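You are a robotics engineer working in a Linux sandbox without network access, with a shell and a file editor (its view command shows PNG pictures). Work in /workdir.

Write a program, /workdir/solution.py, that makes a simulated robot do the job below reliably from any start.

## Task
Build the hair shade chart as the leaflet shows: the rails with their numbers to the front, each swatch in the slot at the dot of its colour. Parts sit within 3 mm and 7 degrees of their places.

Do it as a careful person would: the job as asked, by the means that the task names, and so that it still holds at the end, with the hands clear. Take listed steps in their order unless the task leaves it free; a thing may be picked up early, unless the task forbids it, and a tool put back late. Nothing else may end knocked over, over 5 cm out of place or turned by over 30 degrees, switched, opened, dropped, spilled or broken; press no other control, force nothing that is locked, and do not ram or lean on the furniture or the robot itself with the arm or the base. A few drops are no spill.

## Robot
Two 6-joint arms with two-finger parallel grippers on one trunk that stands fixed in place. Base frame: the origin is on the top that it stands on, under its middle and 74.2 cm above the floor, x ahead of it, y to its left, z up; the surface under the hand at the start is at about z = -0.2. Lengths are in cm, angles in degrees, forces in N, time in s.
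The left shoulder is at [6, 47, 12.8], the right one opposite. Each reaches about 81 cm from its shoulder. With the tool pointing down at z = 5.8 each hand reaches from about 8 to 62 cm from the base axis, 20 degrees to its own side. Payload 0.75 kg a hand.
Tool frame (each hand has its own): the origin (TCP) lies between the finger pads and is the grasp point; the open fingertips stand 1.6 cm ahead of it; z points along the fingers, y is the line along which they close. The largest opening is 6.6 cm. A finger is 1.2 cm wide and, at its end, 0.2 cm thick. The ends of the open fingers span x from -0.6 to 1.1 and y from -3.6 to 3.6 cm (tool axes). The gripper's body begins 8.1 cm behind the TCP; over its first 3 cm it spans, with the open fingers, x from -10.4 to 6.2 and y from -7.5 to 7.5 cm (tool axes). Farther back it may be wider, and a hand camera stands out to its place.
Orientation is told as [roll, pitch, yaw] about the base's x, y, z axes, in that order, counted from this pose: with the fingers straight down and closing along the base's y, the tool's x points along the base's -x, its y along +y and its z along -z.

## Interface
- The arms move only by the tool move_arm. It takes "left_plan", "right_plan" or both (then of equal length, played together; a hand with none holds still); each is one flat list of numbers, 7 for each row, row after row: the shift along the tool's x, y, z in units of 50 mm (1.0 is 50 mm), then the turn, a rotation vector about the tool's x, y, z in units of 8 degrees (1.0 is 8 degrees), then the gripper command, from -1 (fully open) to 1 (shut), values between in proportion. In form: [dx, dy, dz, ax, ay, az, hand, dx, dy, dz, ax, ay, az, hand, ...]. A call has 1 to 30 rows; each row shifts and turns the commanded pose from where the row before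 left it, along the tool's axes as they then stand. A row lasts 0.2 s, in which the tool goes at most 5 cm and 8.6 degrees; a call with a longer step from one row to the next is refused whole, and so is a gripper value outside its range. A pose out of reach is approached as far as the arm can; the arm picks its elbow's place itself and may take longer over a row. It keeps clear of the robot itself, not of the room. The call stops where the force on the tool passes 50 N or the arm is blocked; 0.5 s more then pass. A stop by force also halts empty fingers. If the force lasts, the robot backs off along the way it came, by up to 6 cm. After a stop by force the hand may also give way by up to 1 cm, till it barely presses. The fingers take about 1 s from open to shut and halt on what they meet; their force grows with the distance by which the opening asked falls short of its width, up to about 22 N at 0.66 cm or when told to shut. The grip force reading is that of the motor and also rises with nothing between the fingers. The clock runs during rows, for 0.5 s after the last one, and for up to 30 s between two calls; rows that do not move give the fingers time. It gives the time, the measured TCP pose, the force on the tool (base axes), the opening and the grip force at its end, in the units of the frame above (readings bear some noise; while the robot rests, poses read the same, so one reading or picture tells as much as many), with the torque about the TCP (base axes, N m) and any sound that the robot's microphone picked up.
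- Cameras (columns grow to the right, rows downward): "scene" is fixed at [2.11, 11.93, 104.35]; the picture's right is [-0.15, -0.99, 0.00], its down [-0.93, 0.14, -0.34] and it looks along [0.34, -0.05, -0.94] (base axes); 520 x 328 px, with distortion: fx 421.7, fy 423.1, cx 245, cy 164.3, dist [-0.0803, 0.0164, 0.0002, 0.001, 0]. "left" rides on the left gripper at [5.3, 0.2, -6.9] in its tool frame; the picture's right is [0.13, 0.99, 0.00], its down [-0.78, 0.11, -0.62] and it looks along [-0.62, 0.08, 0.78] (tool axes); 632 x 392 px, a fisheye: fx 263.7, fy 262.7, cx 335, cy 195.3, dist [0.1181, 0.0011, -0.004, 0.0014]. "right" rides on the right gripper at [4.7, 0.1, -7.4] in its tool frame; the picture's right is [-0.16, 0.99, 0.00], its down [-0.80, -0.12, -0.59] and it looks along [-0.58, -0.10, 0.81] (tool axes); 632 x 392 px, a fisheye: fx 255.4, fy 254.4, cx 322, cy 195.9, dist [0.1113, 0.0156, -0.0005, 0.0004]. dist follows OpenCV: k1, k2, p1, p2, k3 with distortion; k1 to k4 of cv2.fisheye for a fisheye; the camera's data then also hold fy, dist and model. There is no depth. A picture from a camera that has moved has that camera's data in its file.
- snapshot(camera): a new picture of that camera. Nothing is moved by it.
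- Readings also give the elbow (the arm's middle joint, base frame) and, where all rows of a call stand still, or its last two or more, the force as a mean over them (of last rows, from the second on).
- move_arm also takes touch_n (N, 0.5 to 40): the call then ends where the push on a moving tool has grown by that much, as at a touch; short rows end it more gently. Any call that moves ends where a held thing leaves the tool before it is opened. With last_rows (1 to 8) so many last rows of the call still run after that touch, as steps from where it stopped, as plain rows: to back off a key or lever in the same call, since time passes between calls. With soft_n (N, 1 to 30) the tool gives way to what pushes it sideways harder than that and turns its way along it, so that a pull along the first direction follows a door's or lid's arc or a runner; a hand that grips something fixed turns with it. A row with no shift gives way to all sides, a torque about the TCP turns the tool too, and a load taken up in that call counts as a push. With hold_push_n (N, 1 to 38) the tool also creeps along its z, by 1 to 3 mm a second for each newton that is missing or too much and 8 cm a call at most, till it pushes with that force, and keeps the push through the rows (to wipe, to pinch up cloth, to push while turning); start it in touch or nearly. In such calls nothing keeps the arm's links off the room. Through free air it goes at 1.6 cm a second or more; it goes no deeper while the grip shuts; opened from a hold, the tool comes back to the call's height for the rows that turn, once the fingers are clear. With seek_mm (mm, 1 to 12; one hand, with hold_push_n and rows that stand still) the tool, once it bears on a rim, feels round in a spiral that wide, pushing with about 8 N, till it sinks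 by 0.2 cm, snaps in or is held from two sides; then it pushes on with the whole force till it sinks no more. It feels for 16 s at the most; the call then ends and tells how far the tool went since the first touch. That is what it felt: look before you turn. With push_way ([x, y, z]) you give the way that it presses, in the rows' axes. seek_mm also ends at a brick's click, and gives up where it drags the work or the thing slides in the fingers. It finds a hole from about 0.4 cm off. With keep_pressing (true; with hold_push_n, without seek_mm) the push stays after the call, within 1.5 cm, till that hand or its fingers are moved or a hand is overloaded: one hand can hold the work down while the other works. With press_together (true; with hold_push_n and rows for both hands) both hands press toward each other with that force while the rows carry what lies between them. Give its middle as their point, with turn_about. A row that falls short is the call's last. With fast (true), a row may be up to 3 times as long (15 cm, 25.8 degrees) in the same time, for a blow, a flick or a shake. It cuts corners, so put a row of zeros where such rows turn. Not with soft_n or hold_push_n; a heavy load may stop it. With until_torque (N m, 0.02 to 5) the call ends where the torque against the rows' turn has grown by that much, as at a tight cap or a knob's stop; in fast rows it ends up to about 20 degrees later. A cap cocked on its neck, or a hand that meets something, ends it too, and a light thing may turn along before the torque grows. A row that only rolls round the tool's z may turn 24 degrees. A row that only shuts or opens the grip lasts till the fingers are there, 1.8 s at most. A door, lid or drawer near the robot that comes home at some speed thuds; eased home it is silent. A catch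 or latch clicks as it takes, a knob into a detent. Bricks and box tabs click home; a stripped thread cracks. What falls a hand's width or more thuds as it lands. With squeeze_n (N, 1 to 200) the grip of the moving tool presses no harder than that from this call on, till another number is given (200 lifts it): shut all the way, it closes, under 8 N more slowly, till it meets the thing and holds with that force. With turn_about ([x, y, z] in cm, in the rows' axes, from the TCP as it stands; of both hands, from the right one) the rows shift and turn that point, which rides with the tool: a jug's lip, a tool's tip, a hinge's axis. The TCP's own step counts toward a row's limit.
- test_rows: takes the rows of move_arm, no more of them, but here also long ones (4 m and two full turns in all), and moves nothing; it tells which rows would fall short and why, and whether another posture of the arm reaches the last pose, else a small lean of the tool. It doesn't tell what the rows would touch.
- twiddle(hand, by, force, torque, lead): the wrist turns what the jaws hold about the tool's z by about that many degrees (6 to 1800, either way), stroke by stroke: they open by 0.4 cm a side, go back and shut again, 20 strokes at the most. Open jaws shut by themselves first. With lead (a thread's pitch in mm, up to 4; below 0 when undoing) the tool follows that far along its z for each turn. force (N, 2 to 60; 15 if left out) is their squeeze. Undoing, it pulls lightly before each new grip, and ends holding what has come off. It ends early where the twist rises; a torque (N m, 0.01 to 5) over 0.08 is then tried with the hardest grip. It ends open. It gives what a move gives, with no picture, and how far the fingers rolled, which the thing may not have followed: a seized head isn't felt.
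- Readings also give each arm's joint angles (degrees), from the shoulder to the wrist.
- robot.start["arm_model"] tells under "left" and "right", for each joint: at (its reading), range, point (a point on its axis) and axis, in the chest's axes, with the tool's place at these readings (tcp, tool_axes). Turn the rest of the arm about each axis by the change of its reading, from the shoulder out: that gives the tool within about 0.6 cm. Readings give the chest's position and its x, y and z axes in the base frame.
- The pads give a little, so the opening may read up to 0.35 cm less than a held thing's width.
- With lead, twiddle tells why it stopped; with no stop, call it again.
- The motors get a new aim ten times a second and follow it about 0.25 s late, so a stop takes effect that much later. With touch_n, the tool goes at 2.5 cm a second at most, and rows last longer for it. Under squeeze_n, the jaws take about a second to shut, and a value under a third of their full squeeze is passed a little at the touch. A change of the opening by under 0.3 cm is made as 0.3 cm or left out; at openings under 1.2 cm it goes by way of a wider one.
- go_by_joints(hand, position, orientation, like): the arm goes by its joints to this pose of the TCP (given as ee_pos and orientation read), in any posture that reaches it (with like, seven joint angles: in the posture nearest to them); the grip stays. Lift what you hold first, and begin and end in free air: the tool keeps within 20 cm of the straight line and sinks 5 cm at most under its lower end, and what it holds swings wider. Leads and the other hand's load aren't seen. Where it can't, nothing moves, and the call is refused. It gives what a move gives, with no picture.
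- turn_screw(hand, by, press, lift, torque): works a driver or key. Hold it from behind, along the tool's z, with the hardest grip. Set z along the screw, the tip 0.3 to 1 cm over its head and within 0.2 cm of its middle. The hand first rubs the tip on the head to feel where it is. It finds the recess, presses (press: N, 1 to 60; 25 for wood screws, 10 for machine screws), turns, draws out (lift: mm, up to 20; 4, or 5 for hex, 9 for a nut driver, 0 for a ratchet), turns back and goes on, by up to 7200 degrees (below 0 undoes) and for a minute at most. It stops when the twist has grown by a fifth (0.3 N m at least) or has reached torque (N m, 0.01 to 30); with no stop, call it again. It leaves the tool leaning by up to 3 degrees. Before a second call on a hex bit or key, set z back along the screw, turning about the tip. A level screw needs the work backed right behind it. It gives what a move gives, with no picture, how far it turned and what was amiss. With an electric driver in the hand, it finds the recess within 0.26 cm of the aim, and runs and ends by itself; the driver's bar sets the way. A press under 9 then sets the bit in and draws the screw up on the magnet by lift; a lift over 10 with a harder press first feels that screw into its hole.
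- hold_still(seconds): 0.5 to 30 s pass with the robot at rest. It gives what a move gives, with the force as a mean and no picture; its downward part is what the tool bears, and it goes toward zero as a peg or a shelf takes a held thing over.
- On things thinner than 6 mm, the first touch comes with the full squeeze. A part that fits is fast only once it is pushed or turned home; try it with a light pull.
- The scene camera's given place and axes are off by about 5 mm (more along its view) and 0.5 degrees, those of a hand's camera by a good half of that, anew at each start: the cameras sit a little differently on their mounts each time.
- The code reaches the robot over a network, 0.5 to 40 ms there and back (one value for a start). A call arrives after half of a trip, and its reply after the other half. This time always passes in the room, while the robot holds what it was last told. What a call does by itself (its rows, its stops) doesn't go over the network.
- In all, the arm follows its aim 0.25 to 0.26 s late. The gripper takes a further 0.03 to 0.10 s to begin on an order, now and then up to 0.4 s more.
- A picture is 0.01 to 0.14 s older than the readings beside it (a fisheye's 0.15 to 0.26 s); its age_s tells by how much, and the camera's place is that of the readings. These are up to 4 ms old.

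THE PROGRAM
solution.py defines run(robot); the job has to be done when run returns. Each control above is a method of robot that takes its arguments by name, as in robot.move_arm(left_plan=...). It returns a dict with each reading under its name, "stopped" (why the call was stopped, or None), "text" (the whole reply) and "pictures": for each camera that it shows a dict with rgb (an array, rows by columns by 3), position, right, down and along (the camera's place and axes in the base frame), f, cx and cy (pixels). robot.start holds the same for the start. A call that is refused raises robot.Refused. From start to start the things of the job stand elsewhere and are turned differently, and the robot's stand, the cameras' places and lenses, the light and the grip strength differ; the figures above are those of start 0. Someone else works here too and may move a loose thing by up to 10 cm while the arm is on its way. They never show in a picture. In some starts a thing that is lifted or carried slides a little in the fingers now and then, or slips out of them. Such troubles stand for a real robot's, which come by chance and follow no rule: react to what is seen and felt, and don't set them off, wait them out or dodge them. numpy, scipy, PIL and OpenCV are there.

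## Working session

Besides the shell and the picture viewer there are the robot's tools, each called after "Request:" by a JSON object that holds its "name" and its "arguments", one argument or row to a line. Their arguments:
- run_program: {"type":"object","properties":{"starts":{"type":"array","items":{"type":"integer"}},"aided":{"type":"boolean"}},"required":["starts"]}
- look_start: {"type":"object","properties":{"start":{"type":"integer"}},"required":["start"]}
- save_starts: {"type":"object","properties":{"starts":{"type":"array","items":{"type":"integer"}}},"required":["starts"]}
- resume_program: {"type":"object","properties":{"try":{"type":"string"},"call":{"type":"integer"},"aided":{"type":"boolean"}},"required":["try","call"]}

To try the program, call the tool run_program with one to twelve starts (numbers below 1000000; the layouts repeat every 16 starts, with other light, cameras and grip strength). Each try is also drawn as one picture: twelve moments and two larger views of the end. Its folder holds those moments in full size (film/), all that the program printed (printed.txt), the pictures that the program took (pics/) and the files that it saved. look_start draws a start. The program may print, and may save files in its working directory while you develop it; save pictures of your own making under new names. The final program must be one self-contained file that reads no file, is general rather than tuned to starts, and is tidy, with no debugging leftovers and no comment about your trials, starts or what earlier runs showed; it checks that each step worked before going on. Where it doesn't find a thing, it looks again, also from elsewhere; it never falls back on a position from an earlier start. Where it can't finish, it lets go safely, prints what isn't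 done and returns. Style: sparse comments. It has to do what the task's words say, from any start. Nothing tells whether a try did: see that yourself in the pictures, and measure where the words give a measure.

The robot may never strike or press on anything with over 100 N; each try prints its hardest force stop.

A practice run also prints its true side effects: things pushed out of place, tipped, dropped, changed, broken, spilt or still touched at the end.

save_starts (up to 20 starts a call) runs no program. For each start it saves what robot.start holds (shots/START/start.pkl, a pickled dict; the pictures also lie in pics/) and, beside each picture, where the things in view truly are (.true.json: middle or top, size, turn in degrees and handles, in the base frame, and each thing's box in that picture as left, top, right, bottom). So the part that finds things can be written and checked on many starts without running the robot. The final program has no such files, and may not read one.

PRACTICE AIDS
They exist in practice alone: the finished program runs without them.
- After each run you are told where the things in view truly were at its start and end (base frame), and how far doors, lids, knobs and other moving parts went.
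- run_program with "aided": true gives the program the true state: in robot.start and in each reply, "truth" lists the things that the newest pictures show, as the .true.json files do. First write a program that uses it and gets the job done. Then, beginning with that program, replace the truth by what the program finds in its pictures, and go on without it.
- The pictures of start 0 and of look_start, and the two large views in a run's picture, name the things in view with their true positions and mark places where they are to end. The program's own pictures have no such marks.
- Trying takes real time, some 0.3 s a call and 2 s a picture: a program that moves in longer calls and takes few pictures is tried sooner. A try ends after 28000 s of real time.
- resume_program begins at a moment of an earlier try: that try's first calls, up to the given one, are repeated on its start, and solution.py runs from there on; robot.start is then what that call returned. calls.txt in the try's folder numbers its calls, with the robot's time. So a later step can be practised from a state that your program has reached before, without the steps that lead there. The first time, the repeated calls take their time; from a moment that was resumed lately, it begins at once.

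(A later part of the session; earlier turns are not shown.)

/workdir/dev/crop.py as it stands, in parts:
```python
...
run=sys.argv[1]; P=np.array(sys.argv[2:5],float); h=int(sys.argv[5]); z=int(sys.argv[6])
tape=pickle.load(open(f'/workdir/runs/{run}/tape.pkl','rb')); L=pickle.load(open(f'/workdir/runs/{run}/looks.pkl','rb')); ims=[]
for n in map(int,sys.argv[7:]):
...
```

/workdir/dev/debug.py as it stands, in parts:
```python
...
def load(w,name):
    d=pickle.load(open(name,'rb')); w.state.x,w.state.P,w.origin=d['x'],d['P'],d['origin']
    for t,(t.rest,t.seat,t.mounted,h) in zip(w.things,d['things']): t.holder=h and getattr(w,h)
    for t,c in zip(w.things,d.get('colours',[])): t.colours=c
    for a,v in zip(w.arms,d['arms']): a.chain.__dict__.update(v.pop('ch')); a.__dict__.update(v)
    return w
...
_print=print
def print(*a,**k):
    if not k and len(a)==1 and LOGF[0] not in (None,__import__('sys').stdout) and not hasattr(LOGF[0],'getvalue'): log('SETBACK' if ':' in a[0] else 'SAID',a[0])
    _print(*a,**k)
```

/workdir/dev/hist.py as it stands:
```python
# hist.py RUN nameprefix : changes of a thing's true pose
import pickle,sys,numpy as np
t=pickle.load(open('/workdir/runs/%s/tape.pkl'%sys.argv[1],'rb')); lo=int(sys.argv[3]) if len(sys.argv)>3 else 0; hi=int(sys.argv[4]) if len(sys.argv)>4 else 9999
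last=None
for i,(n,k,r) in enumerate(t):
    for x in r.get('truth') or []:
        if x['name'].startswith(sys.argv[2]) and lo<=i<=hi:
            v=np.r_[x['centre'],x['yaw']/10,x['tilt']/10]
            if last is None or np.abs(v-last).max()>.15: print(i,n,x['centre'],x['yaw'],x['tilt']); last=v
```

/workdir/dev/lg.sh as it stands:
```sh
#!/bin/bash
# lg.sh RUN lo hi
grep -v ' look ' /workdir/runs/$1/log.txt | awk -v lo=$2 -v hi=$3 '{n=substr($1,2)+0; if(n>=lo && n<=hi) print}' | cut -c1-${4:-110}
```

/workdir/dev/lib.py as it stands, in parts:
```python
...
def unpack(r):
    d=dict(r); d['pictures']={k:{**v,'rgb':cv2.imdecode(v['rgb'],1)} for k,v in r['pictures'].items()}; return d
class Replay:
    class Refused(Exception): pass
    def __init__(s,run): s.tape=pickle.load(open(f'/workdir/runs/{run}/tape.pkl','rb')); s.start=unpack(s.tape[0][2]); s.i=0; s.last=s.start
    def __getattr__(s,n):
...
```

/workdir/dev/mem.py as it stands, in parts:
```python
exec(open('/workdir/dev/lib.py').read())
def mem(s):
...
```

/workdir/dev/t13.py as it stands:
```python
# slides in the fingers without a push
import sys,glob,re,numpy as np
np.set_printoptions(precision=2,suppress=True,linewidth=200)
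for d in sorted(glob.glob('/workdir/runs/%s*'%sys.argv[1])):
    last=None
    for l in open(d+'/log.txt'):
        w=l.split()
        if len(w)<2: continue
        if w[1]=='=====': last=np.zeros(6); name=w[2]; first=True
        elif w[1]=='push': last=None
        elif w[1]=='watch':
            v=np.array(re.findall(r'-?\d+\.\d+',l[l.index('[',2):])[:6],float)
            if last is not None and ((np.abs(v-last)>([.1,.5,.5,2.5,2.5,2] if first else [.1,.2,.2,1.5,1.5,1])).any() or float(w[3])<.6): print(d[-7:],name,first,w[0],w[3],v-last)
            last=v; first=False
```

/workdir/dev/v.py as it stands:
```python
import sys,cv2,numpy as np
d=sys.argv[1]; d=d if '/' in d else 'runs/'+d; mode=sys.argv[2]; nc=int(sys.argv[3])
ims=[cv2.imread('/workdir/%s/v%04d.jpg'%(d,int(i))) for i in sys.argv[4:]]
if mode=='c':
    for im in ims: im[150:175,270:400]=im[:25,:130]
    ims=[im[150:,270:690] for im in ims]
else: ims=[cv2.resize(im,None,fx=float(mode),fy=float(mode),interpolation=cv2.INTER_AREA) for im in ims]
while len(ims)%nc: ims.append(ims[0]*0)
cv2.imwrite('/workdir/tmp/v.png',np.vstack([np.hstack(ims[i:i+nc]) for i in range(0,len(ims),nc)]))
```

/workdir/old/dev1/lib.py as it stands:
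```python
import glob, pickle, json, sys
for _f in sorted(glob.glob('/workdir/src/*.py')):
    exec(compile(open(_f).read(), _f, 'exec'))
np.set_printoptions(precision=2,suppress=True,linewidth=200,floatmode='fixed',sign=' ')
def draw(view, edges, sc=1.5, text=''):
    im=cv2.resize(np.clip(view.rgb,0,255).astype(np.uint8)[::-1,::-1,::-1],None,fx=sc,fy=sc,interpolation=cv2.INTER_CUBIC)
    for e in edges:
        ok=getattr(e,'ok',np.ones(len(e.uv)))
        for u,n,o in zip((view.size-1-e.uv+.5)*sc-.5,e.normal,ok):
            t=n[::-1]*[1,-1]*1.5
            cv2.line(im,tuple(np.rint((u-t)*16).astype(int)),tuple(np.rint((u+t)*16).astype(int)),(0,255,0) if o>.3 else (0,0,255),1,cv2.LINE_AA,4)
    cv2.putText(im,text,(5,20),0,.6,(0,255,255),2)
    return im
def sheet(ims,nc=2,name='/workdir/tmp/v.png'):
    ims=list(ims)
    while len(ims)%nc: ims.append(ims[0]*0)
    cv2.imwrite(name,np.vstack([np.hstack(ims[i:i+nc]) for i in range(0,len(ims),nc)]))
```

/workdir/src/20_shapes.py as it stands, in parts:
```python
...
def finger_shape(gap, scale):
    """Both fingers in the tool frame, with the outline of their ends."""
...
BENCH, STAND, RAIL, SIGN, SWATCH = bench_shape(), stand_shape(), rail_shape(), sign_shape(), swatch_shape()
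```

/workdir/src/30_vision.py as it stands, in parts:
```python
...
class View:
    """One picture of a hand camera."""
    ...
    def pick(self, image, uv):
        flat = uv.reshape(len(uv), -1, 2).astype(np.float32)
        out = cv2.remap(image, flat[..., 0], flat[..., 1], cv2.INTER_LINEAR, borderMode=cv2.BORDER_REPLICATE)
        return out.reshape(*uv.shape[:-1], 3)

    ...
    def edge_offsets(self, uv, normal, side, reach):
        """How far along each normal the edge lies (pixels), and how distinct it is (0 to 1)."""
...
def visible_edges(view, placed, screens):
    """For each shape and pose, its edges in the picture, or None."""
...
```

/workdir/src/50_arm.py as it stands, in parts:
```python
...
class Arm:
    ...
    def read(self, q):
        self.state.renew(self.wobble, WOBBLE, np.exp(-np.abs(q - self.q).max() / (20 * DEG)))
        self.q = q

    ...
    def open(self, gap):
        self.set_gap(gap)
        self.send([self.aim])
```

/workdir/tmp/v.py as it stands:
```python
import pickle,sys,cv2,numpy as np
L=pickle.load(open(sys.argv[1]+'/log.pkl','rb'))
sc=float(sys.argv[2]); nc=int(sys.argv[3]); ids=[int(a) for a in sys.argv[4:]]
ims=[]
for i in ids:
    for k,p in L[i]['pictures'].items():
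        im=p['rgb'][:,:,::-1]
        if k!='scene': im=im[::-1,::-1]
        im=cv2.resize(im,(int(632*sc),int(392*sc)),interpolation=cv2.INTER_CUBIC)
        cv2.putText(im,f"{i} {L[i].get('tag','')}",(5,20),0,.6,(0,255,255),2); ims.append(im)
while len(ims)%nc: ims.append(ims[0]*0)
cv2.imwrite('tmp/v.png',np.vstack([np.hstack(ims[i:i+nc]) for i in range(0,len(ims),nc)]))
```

View /workdir/tmp/v.png

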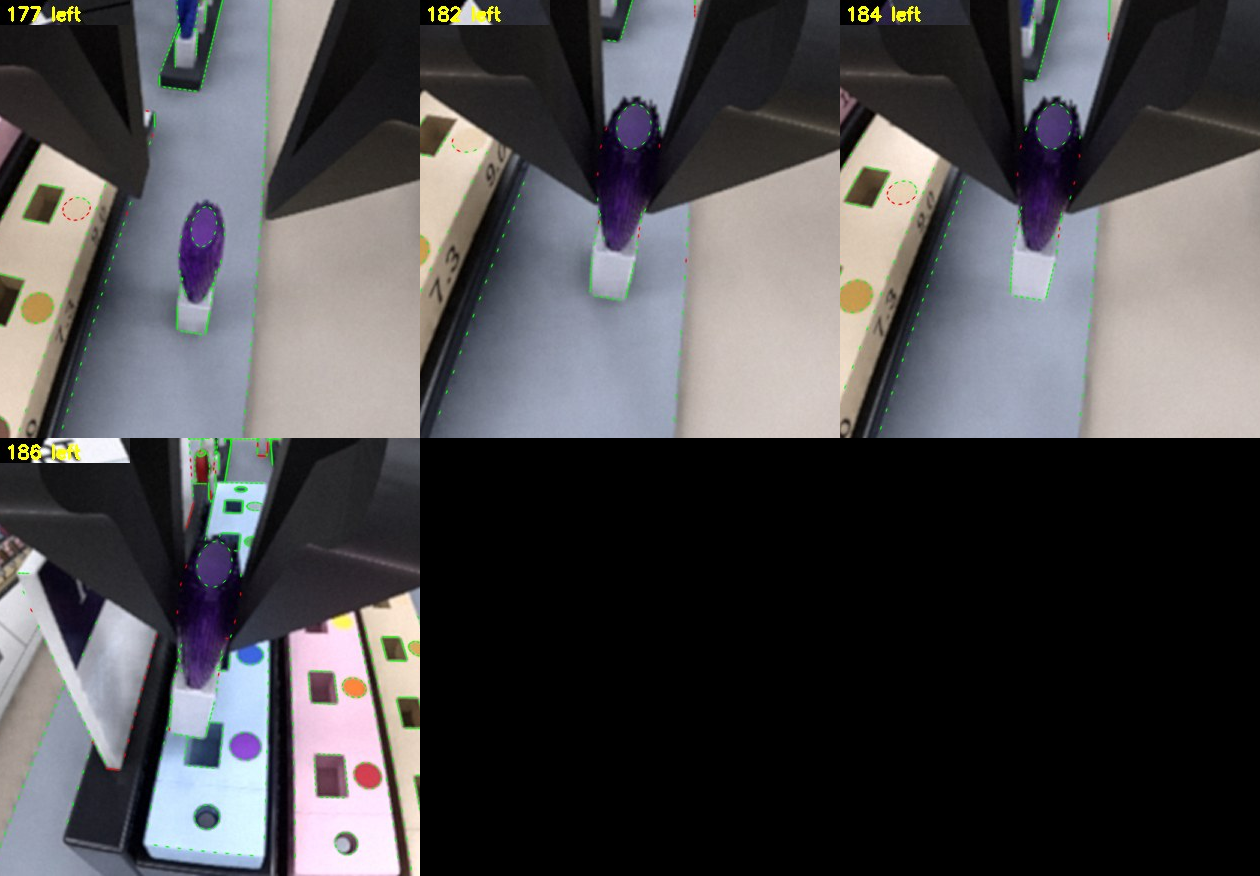

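```bash
cd /workdir && python3 dev/v.py 018_start107 0.68 2 72 77 83 97; bash dev/lg.sh 018_start108 113 152 190
```

```text
[113] placed warm HOME 0.92 [-0.06 -0.02 -0.01 -0.01 -0.07  0.15] alt 0.41 [-0.73  1.07  1.65] st [ 0.05  0.04 -0.12]
[113] ===== cool rail left c0.7 [-1.1, 0.0, 0.8] w1.7 sp0.8 lean 0 cam 1 roll 6 
[116]   go [ 0.18 -0.10 -0.08] [0.2, -0.5, 1.1]
[117]   go [ 0.01  0.11 -0.13] [0.7, 0.1, 2.2]
[118]   go [-0.03  0.04  0.14] [1.3, 0.0, 2.0]
[121] REPLY move_arm stopped in row 10 (left hand): the held thing left the tool; the commanded pose is now the measured one stopped in row 10 (left hand): the held thing left the tool; the 
[122]   go [-0.06  0.13 -0.08] [-1.3, 1.5, 0.1]
[124]   go [ 0.07 -0.04 -0.09] [-0.2, -0.5, -2.5]
[124] SETBACK cool rail: it slipped from the fingers
[124] SEARCH cool rail [-9.85 29.20]
[135] FOUND [-10.16  29.14  -0.00  -0.03  -0.01  -0.46]
[135] ===== cool rail left c0.7 [-1.1, 0.0, 0.8] w1.7 sp0.8 lean 0 cam 1 roll 6 
[138]   go [ 0.10  0.04 -0.06] [-0.8, -0.8, 1.0]
[139]   go [ 0.06  0.06  0.03] [0.5, -0.4, 1.7]
[140]   go [ 0.05 -0.03  0.08] [-0.1, -0.9, 1.0]
[143]   go [-0.07  0.22 -0.22] [0.1, 0.4, -2.5]
[144] watch 1.58 0.92 [ 0.02  0.03  0.06  0.07 -0.40  0.27]
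[146]   air  [-0.30 -0.15  1.36] [-0.25 -0.17  2.36] [-4.1, 6.8, -2.2]
[147] watch 1.58 0.93 [ 0.02  0.03  0.06  0.08 -0.44  0.22]
[148]   air  [-0.01  0.07 -0.25] [-0.12  0.03  1.18] [3.4, -6.7, -0.1]
[149]   push [ 0.30 -0.00  0.11] [ 0.02 -0.03  1.21] [4.0, -7.2, -0.1] [0.06, 0.0, -0.03]
[150] watch 1.58 0.93 [ 0.02  0.03  0.07 -0.36 -0.35  0.08]
[150] OUT
[151]   air  [ 0.06 -0.08  2.05] [-0.27 -0.10  3.06] [0.6, -2.3, 0.0]
[152] watch 1.58 0.92 [ 0.02  0.02  0.06 -0.37 -0.33  0.07]
```

View /workdir/tmp/v.png

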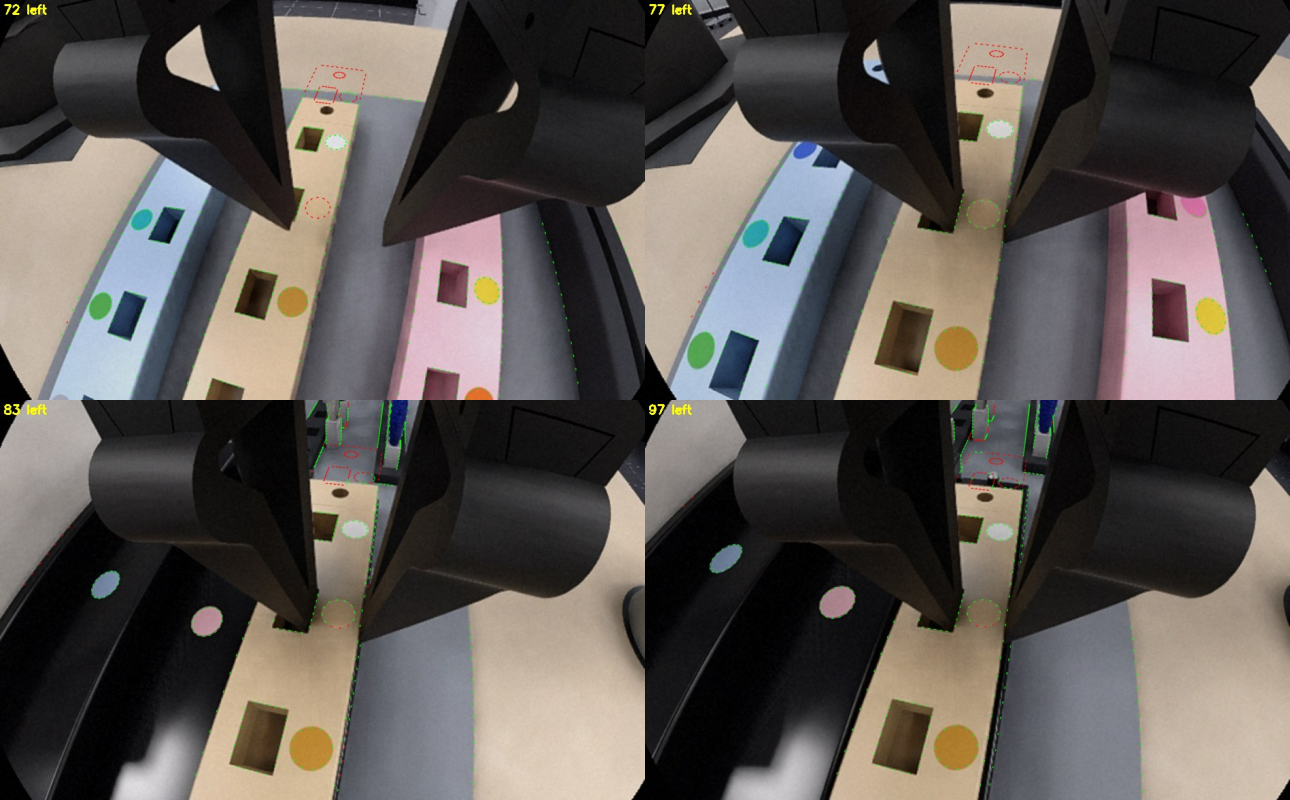

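```bash
cd /workdir && export OMP_NUM_THREADS=1; grep -H -E "SEARCH|FOUND" runs/018_start{103,105,108,111}/log.txt | cut -c15-110; python3 dev/hist.py 018_start107 natural 0 76; python3 dev/hist.py 018_start108 cool 110 135; python3 - <<'E'
import pickle,numpy as np
t=pickle.load(open('runs/018_start108/tape.pkl','rb'))
for i in range(118,124):
    n,k,r=t[i]
    if n=='move_arm': print(i,r['time_s'],r['left_ee_pos'],r['left_finger_gap'],r['left_grasp_force'],len(k['left_plan'])//7)
E
bash dev/lg.sh 018_start105 188 215 130 | grep -v " go "; bash dev/lg.sh 018_start108 245 272 130| grep -v " go "
```

```text
103/log.txt:[73] SEARCH natural rail [  5.42  28.34]
103/log.txt:[84] FOUND [ 2.07 28.20 -0.05 -0.02  0.07  0.12]
105/log.txt:[257] SEARCH pink swatch [ -8.24 -38.46]
105/log.txt:[269] FOUND [ -8.18 -38.28   0.02   0.00   0.00   0.00]
108/log.txt:[124] SEARCH cool rail [-9.85 29.20]
108/log.txt:[135] FOUND [-10.16  29.14  -0.00  -0.03  -0.01  -0.46]
108/log.txt:[174] SEARCH black swatch [  8.53 -23.85]
108/log.txt:[186] FOUND [  8.82 -23.87  -0.00   0.00   0.00   0.00]
111/log.txt:[38] SEARCH warm rail [-3.87 30.75]
111/log.txt:[50] FOUND [ -3.54  30.73  -0.02   0.18  -0.13 179.96]
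0 start [36.3, 28.5, 1.6] 78.0 0
71 move_arm [34.6, 26.0, 1.6] 77.0 0
110 move_arm [18.6, 24.3, 1.2] -80.0 0
121 move_arm [18.2, 24.3, 1.2] -81.0 0
118 280.9 [17.45, 23.23, 3.04] 2.4 0.0 4
119 282.0 [17.42, 23.23, 3.01] 1.51 29.2 2
121 285.4 [17.35, 23.27, 5.64] 0.0 22.5 10
122 286.7 [17.34, 23.33, 5.62] 0.0 22.9 4
123 288.0 [17.38, 23.34, 5.63] 2.4 0.1 2
[193] watch 1.18 0.72 [ 0.01  0.01  0.10  0.31  1.21 -3.00]
[195]   air  [ 0.16  0.26  1.53] [-3.1, -4.4, -1.2]
[196] watch 1.18 0.61 [ 0.03 -0.03  0.14  0.52  1.37 -3.19]
[197]   air  [ 0.43  0.28  0.44] [-1.9, -1.8, 0.1]
[198]   push [ 0.12  0.16 -0.11] [-3.7, -5.6, 3.8] [-0.03, 0.01, -0.04]
[199]   push [ 0.05  0.06 -0.12] [-3.3, -4.1, 3.6] [-0.07, -0.05, -0.03]
[200]   push [ 0.04  0.08 -0.14] [-3.8, -6.1, 3.1] [-0.07, 0.03, -0.03]
[201]   push [ 0.13  0.37  0.05] [-2.2, -5.5, 3.3] [0.01, -0.01, -0.03]
[202] watch 1.15 0.72 [ 0.02 -0.03  0.17  0.86  0.98 -3.00]
[202] OUT
[203]   air  [ 0.26  0.49  1.36] [3.2, 5.0, 1.0]
[204] watch 1.15 0.69 [ 0.02 -0.06  0.23  1.04  0.93 -3.05]
[205]   air  [ 0.45  0.35  0.54] [0.0, -1.1, 0.5]
[206]   air  [ 0.24  0.29  0.48] [-2.3, -3.2, -0.1]
[207]   push [ 0.08  0.31  0.06] [-2.3, -2.2, 4.8] [-0.11, 0.05, -0.02]
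[207] OUT
[208]   air  [ 0.26  0.32  1.20] [-2.2, -3.6, -1.6]
[209] watch 1.15 0.66 [ 0.03 -0.12  0.30  0.88  0.99 -3.32]
[210]   air  [ 0.35  0.43  0.71] [1.3, 0.6, 1.1]
[211]   push [ 0.20  0.10  0.09] [-3.1, -4.8, 5.8] [-0.09, -0.01, -0.04]
[211] OUT
[212]   air  [ 0.27  0.33  1.15] [-1.8, -4.5, -1.2]
[213] watch 1.15 0.62 [ 0.03 -0.16  0.35  0.91  1.00 -3.54]
[214]   air  [ 0.33  0.45  0.64] [-0.8, 0.5, 1.4]
[215]   push [ 0.07 -0.05  0.04] [-3.2, -4.9, 4.2] [-0.03, -0.05, -0.01]
[215] OUT
[246] placed teal HOME 0.73 [ 0.02 -0.00 -0.01 -0.05  0.34 -0.32] alt 0.68 [ 0.04  0.10  0.39] st [ 0.05  0.04  0.01]
[246] ===== green swatch right c1.9 [0.0, 0.0, 4.6] w1.2 sp1.0 lean 10 cam 1 roll 7 
[255] watch 1.15 0.81 [ 0.04 -0.09  0.16 -0.10 -1.09 -3.54]
[256]   air  [-0.04  0.30  1.27] [-2.0, -2.9, -1.9]
[257] watch 1.15 0.79 [ 0.03 -0.10  0.17 -0.06 -1.30 -3.73]
[258]   air  [ 0.41  0.26  0.65] [-0.6, 0.3, 1.0]
[259]   push [ 0.24  0.14 -0.07] [-2.8, -4.6, 6.5] [-0.04, 0.08, -0.05]
[259] OUT
[260]   air  [ 0.32  0.41  1.22] [-2.9, -3.6, -1.2]
[261] watch 1.15 0.77 [ 0.03 -0.13  0.25  1.72 -1.02 -4.30]
[262]   air  [ 0.32  0.38  0.72] [-1.6, -3.6, -1.8]
[263]   push [ 0.21 -0.20 -0.07] [-3.7, -3.7, 5.6] [-0.03, 0.01, 0.02]
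[263] OUT
[264]   air  [ 0.40  0.32  1.21] [-2.7, -3.0, -1.7]
[265] watch 1.14 0.57 [ 0.03 -0.21  0.32  2.03 -0.82 -4.26]
[266]   air  [ 0.22  0.40  0.55] [0.9, 0.2, 1.0]
[267]   push [ 0.19 -0.05 -0.04] [-0.9, -0.5, 2.7] [-0.09, 0.07, 0.0]
[267] OUT
[268]   air  [ 0.34  0.33  1.34] [-3.4, -3.4, -1.7]
[269] watch 1.12 0.61 [ 0.02 -0.12  0.33  8.38 -0.22 -4.40]
[270]   air  [ 0.27  0.43  0.67] [-1.7, -3.3, -1.3]
[271]   push [ 0.20 -0.08 -0.04] [-3.7, -3.7, 4.3] [0.02, 0.01, 0.03]
[271] OUT
[272]   air  [ 0.34  0.23  1.27] [-2.5, -3.3, -1.2]
```

```bash
cd /workdir && export OMP_NUM_THREADS=1; cat > dev/t20.py <<'E'
# edge residuals (px, + = inward) of seated/held swatches and of rails, by class and contrast
exec(open('/workdir/dev/lib.py').read())
gam=float(sys.argv[1])
for run in sys.argv[2:]:
    tape=pickle.load(open(f'/workdir/runs/{run}/tape.pkl','rb')); L=pickle.load(open(f'/workdir/runs/{run}/looks.pkl','rb'))
    R={}; blur=[]
    for n,l in L.items():
        if l['arm']!='right': continue
        v=View(unpack(tape[n][2])['pictures']['right']); v.camera=l['camera']; raw=v.rgb; v.rgb=(raw/128)**gam*128/gam
        hand,gap,mount=l['hands']['right']; v.screens=[(finger_shape(gap,l['scale']),hand)]
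        names=list(l['things']); sh=lambda k:SWATCH if 'swatch' in k else RAIL if 'rail' in k else SIGN if 'sign' in k else STAND if k=='stand' else BENCH
        for k,e in zip(names,visible_edges(v,[(sh(k),l['things'][k][0]) for k in names],[])):
            if e is None or sh(k) not in (SWATCH,RAIL) or l['things'][k][2]<.55: continue
            off,d=v.edge_offsets(e.uv,e.normal,e.side,2.5)
            a,b=(v.pick(raw,(e.uv+s*2.5*e.normal)[:,None])[:,0].mean(1) for s in(1,-1)); c=np.sign(a-b)
            ok=(d>.8)&(np.abs(a-b)>20)&(e.zoom>14)
            if sh(k) is SWATCH:
                h='H' if l['things'][k][1] else 'r'
                cl={h+'footx':(e.slack==.015)&(np.abs(e.tangent[:,2])>0),h+'oval':e.slack==.03,h+'tuft':e.slack==.06}
            else: cl={'slotx':(e.side==-1)&(np.abs(e.P[:,1])<10)&(np.abs(e.tangent[:,1])>0),'dot':e.side==0}
            for name,m in cl.items():
                for s in(1,-1): R.setdefault(name+'+-'[s<0],[]).extend(off[m&ok&(c==s)])
    _print(run,*['%s %.2f'%(k,np.mean(x)) for k,x in sorted(R.items()) if len(x)>80])
E
(python3 dev/t20.py 1 018_start{100,102,105,106,108,109} > tmp/o1 & python3 dev/t20.py 2.2 018_start{100,102,105,106,108,109} > tmp/o2; wait); cat tmp/o1 tmp/o2
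```

```text
018_start100 Hfootx+ -0.13 Hoval+ -0.43 Htuft+ -0.04 Htuft- -0.26 dot+ -0.63 dot- -0.47 rfootx+ 0.04 rfootx- 0.33 roval+ -0.37 rtuft+ -0.36 rtuft- -0.24 slotx- 0.03
018_start102 Hfootx+ -0.27 Hoval+ -0.65 Htuft+ 0.07 Htuft- -0.38 dot+ -0.61 dot- -0.43 rfootx+ 0.07 rfootx- 0.24 roval+ -0.37 rtuft+ -0.41 rtuft- -0.18 slotx- 0.04
018_start105 Hfootx+ -0.24 Hoval+ -0.56 Htuft+ 0.48 Htuft- -0.10 dot+ -0.68 dot- -0.28 rfootx+ -0.08 rfootx- 0.56 roval+ -0.47 rtuft+ -0.28 rtuft- 0.01 slotx- 0.25
018_start106 Hfootx+ -0.24 Hoval+ -0.52 Htuft+ 0.29 Htuft- 0.02 dot+ -0.72 dot- -0.30 rfootx+ -0.01 rfootx- 0.47 roval+ -0.45 rtuft+ -0.45 rtuft- -0.01 slotx- 0.18
018_start108 Hfootx+ -0.20 Hoval+ -0.44 Htuft+ -0.23 Htuft- -0.03 dot+ -0.71 dot- -0.29 rfootx+ 0.02 rfootx- 0.28 roval+ -0.43 rtuft+ -0.46 rtuft- -0.06 slotx- 0.20
018_start109 Hfootx+ -0.23 Hoval+ -0.50 Htuft+ 0.25 Htuft- 0.12 dot+ -0.71 dot- -0.37 rfootx+ -0.01 rfootx- 0.26 roval+ -0.43 rtuft+ -0.51 rtuft- -0.10 slotx- 0.17
018_start100 Hfootx+ 0.07 Hoval+ -0.24 Htuft- -0.46 dot+ -0.60 dot- -0.65 rfootx+ 0.17 rfootx- 0.16 roval+ -0.23 rtuft+ -0.23 rtuft- -0.42 slotx- -0.11
018_start102 Hfootx+ -0.03 Hoval+ -0.47 Htuft- -0.67 dot+ -0.54 dot- -0.64 rfootx+ 0.23 rfootx- 0.15 roval+ -0.20 rtuft+ -0.26 rtuft- -0.41 slotx- -0.12
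018_start105 Hfootx+ 0.10 Hoval+ -0.19 Htuft- -0.54 dot+ -0.57 dot- -0.61 rfootx+ 0.24 rfootx- 0.35 roval+ -0.20 rtuft+ -0.09 rtuft- -0.40 slotx- -0.08
018_start106 Hfootx+ 0.09 Hoval+ -0.20 Htuft- -0.41 dot+ -0.75 dot- -0.63 rfootx+ 0.25 rfootx- 0.42 roval+ -0.20 rtuft+ -0.14 rtuft- -0.37 slotx- -0.11
018_start108 Hfootx+ 0.10 Hoval+ -0.15 Htuft- -0.43 dot+ -0.60 dot- -0.61 rfootx+ 0.29 rfootx- 0.12 roval+ -0.17 rtuft+ -0.06 rtuft- -0.41 slotx- -0.08
018_start109 Hfootx+ 0.06 Hoval+ -0.42 Htuft- -0.29 dot+ -0.68 dot- -0.65 rfootx+ 0.26 rfootx- 0.11 roval+ -0.20 rtuft+ -0.21 rtuft- -0.41 slotx- -0.10
```

```bash
cd /workdir && export OMP_NUM_THREADS=1; sed -i 's/\[.1,.5,.5,2.5,2.5,2\]/[.15,.35,.3,2.5,4,9]/; s/\[.1,.2,.2,1.5,1.5,1\]/[.1,.15,.15,1.5,2,9]/; s/float(w\[3\])<.6/float(w[3])<.3/' dev/t13.py; python3 dev/t13.py 018 | grep -v header; python3 - <<'E'
import pickle,glob,numpy as np
P=[]
for d in glob.glob('runs/01[678]*/looks.pkl'):
    L=pickle.load(open(d,'rb'))
    for n,l in L.items():
        s=[v[0][:2,3] for k,v in l['things'].items() if 'swatch' in k]
        if s: P+=s; break
P=np.array(P)
for x in(-8.2,.31,8.83):
    Q=P[abs(P[:,0]-x)<.6]; print(len(Q),Q[:,0].mean().round(3),Q[:,0].std().round(3),[(lambda y:'%.2f±%.2f'%(y.mean(),y.std()))(Q[abs(Q[:,1]+28.68-4.8*k)<1,1]) for k in range(-2,3)])
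F=P[np.abs(P[:,:1]-[-8.2,.31,8.83]).min(1)>.6]; print(len(F),np.sort(F[:,0]).round(1)[::6],F[:,1].min(),F[:,1].max())
E
```

```text
tart101 yellow False [350] 0.66 [ 0.01 -0.08 -0.05 -2.53 -0.71 -0.22]
tart103 black True [388] 0.82 [-0.05 -0.14 -0.19 -0.5   4.25  0.7 ]
tart105 purple False [150] 0.71 [-0.01 -0.05 -0.01 -3.96  0.26 -0.1 ]
tart107 natural False [282] 0.61 [-0.01  0.01  0.02  1.67  0.24  0.26]
tart107 teal False [687] 0.81 [ 0.02 -0.06  0.07  0.21 -2.2  -0.13]
tart108 warm False [101] 0.93 [ 0.    0.   -0.3   0.09  0.28 -0.06]
tart108 black False [440] 0.60 [-0.01 -0.13 -0.19  1.31 -0.09 -0.16]
tart109 black True [450] 0.62 [-0.   -0.19 -0.09  2.71 -0.02 -0.06]
135 -8.215 0.036 ['-38.30±0.02', '-33.49±0.02', '-28.67±0.01', '-23.84±0.02', '-19.04±0.02']
108 0.305 0.047 ['-38.30±0.02', '-33.49±0.02', '-28.67±0.02', '-23.83±0.03', '-19.03±0.03']
93 8.856 0.096 ['-38.31±0.02', '-33.50±0.02', '-28.68±0.01', '-23.86±0.02', '-19.03±0.03']
69 [-2.5 -2.1 -1.9 -1.8  2.9  5.8  6.4  6.4  6.5  6.6  6.7 11.1] -39.543744691189474 -18.185276666319513
```

```bash
cd /workdir && export OMP_NUM_THREADS=1; grep -E "^\[(25[5-9]|27[3-9])\] look" runs/018_start106/log.txt | cut -c1-200; python3 - <<'E'
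import pickle,glob,re,numpy as np
M={}
for d in glob.glob('runs/01[78]*/looks.pkl'):
    L=pickle.load(open(d,'rb')); name=None
    for l in open(d[:-9]+'log.txt'):
        w=l.split()
        if len(w)>2 and w[1]=='=====': name=w[2]+' '+w[3]
        elif name and len(w)>2 and w[1]=='look':
            t=L[int(w[0][1:-1])]['things'][name]; M.setdefault(name.split()[1],[]).append((round(t[2],2),int(t[3]),d[14:-10]+w[0])); name=None
for k,v in M.items(): print(k,len(v),[(float(a),b,c) for a,b,c in sorted(v)[:9]])
E
python3 dev/v.py 018_start106 0.68 2 $(grep -E "^\[(25[6-9]|27[3-9])\] look" runs/018_start106/log.txt | sed 's/\[\([0-9]*\)\].*/\1/')
```

```text
[255] look right stand 0.57
[257] look left stand 0.52
[277] look left stand 0.57
sign 17 [(0.87, 64, '107[36]'), (0.88, 64, '9[36]'), (0.88, 66, '11[36]'), (0.9, 66, '106[36]'), (0.91, 64, '108[35]'), (0.92, 66, '101[36]'), (0.93, 82, '2[36]'), (0.94, 66, '109[36]'), (0.94, 68, '102[36]')]
rail 53 [(0.06, 204, '103[71]'), (0.61, 203, '107[141]'), (0.62, 193, '107[72]'), (0.63, 201, '107[273]'), (0.63, 203, '107[215]'), (0.63, 204, '107[404]'), (0.64, 203, '107[338]'), (0.64, 203, '107[470]'), (0.87, 193, '10[81]')]
swatch 246 [(0.0, 0, '106[257]'), (0.0, 0, '106[277]'), (0.0, 0, '106[297]'), (0.0, 0, '106[317]'), (0.6, 49, '10[162]'), (0.7, 42, '105[291]'), (0.74, 40, '9[237]'), (0.75, 42, '106[596]'), (0.75, 47, '10[214]')]
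```

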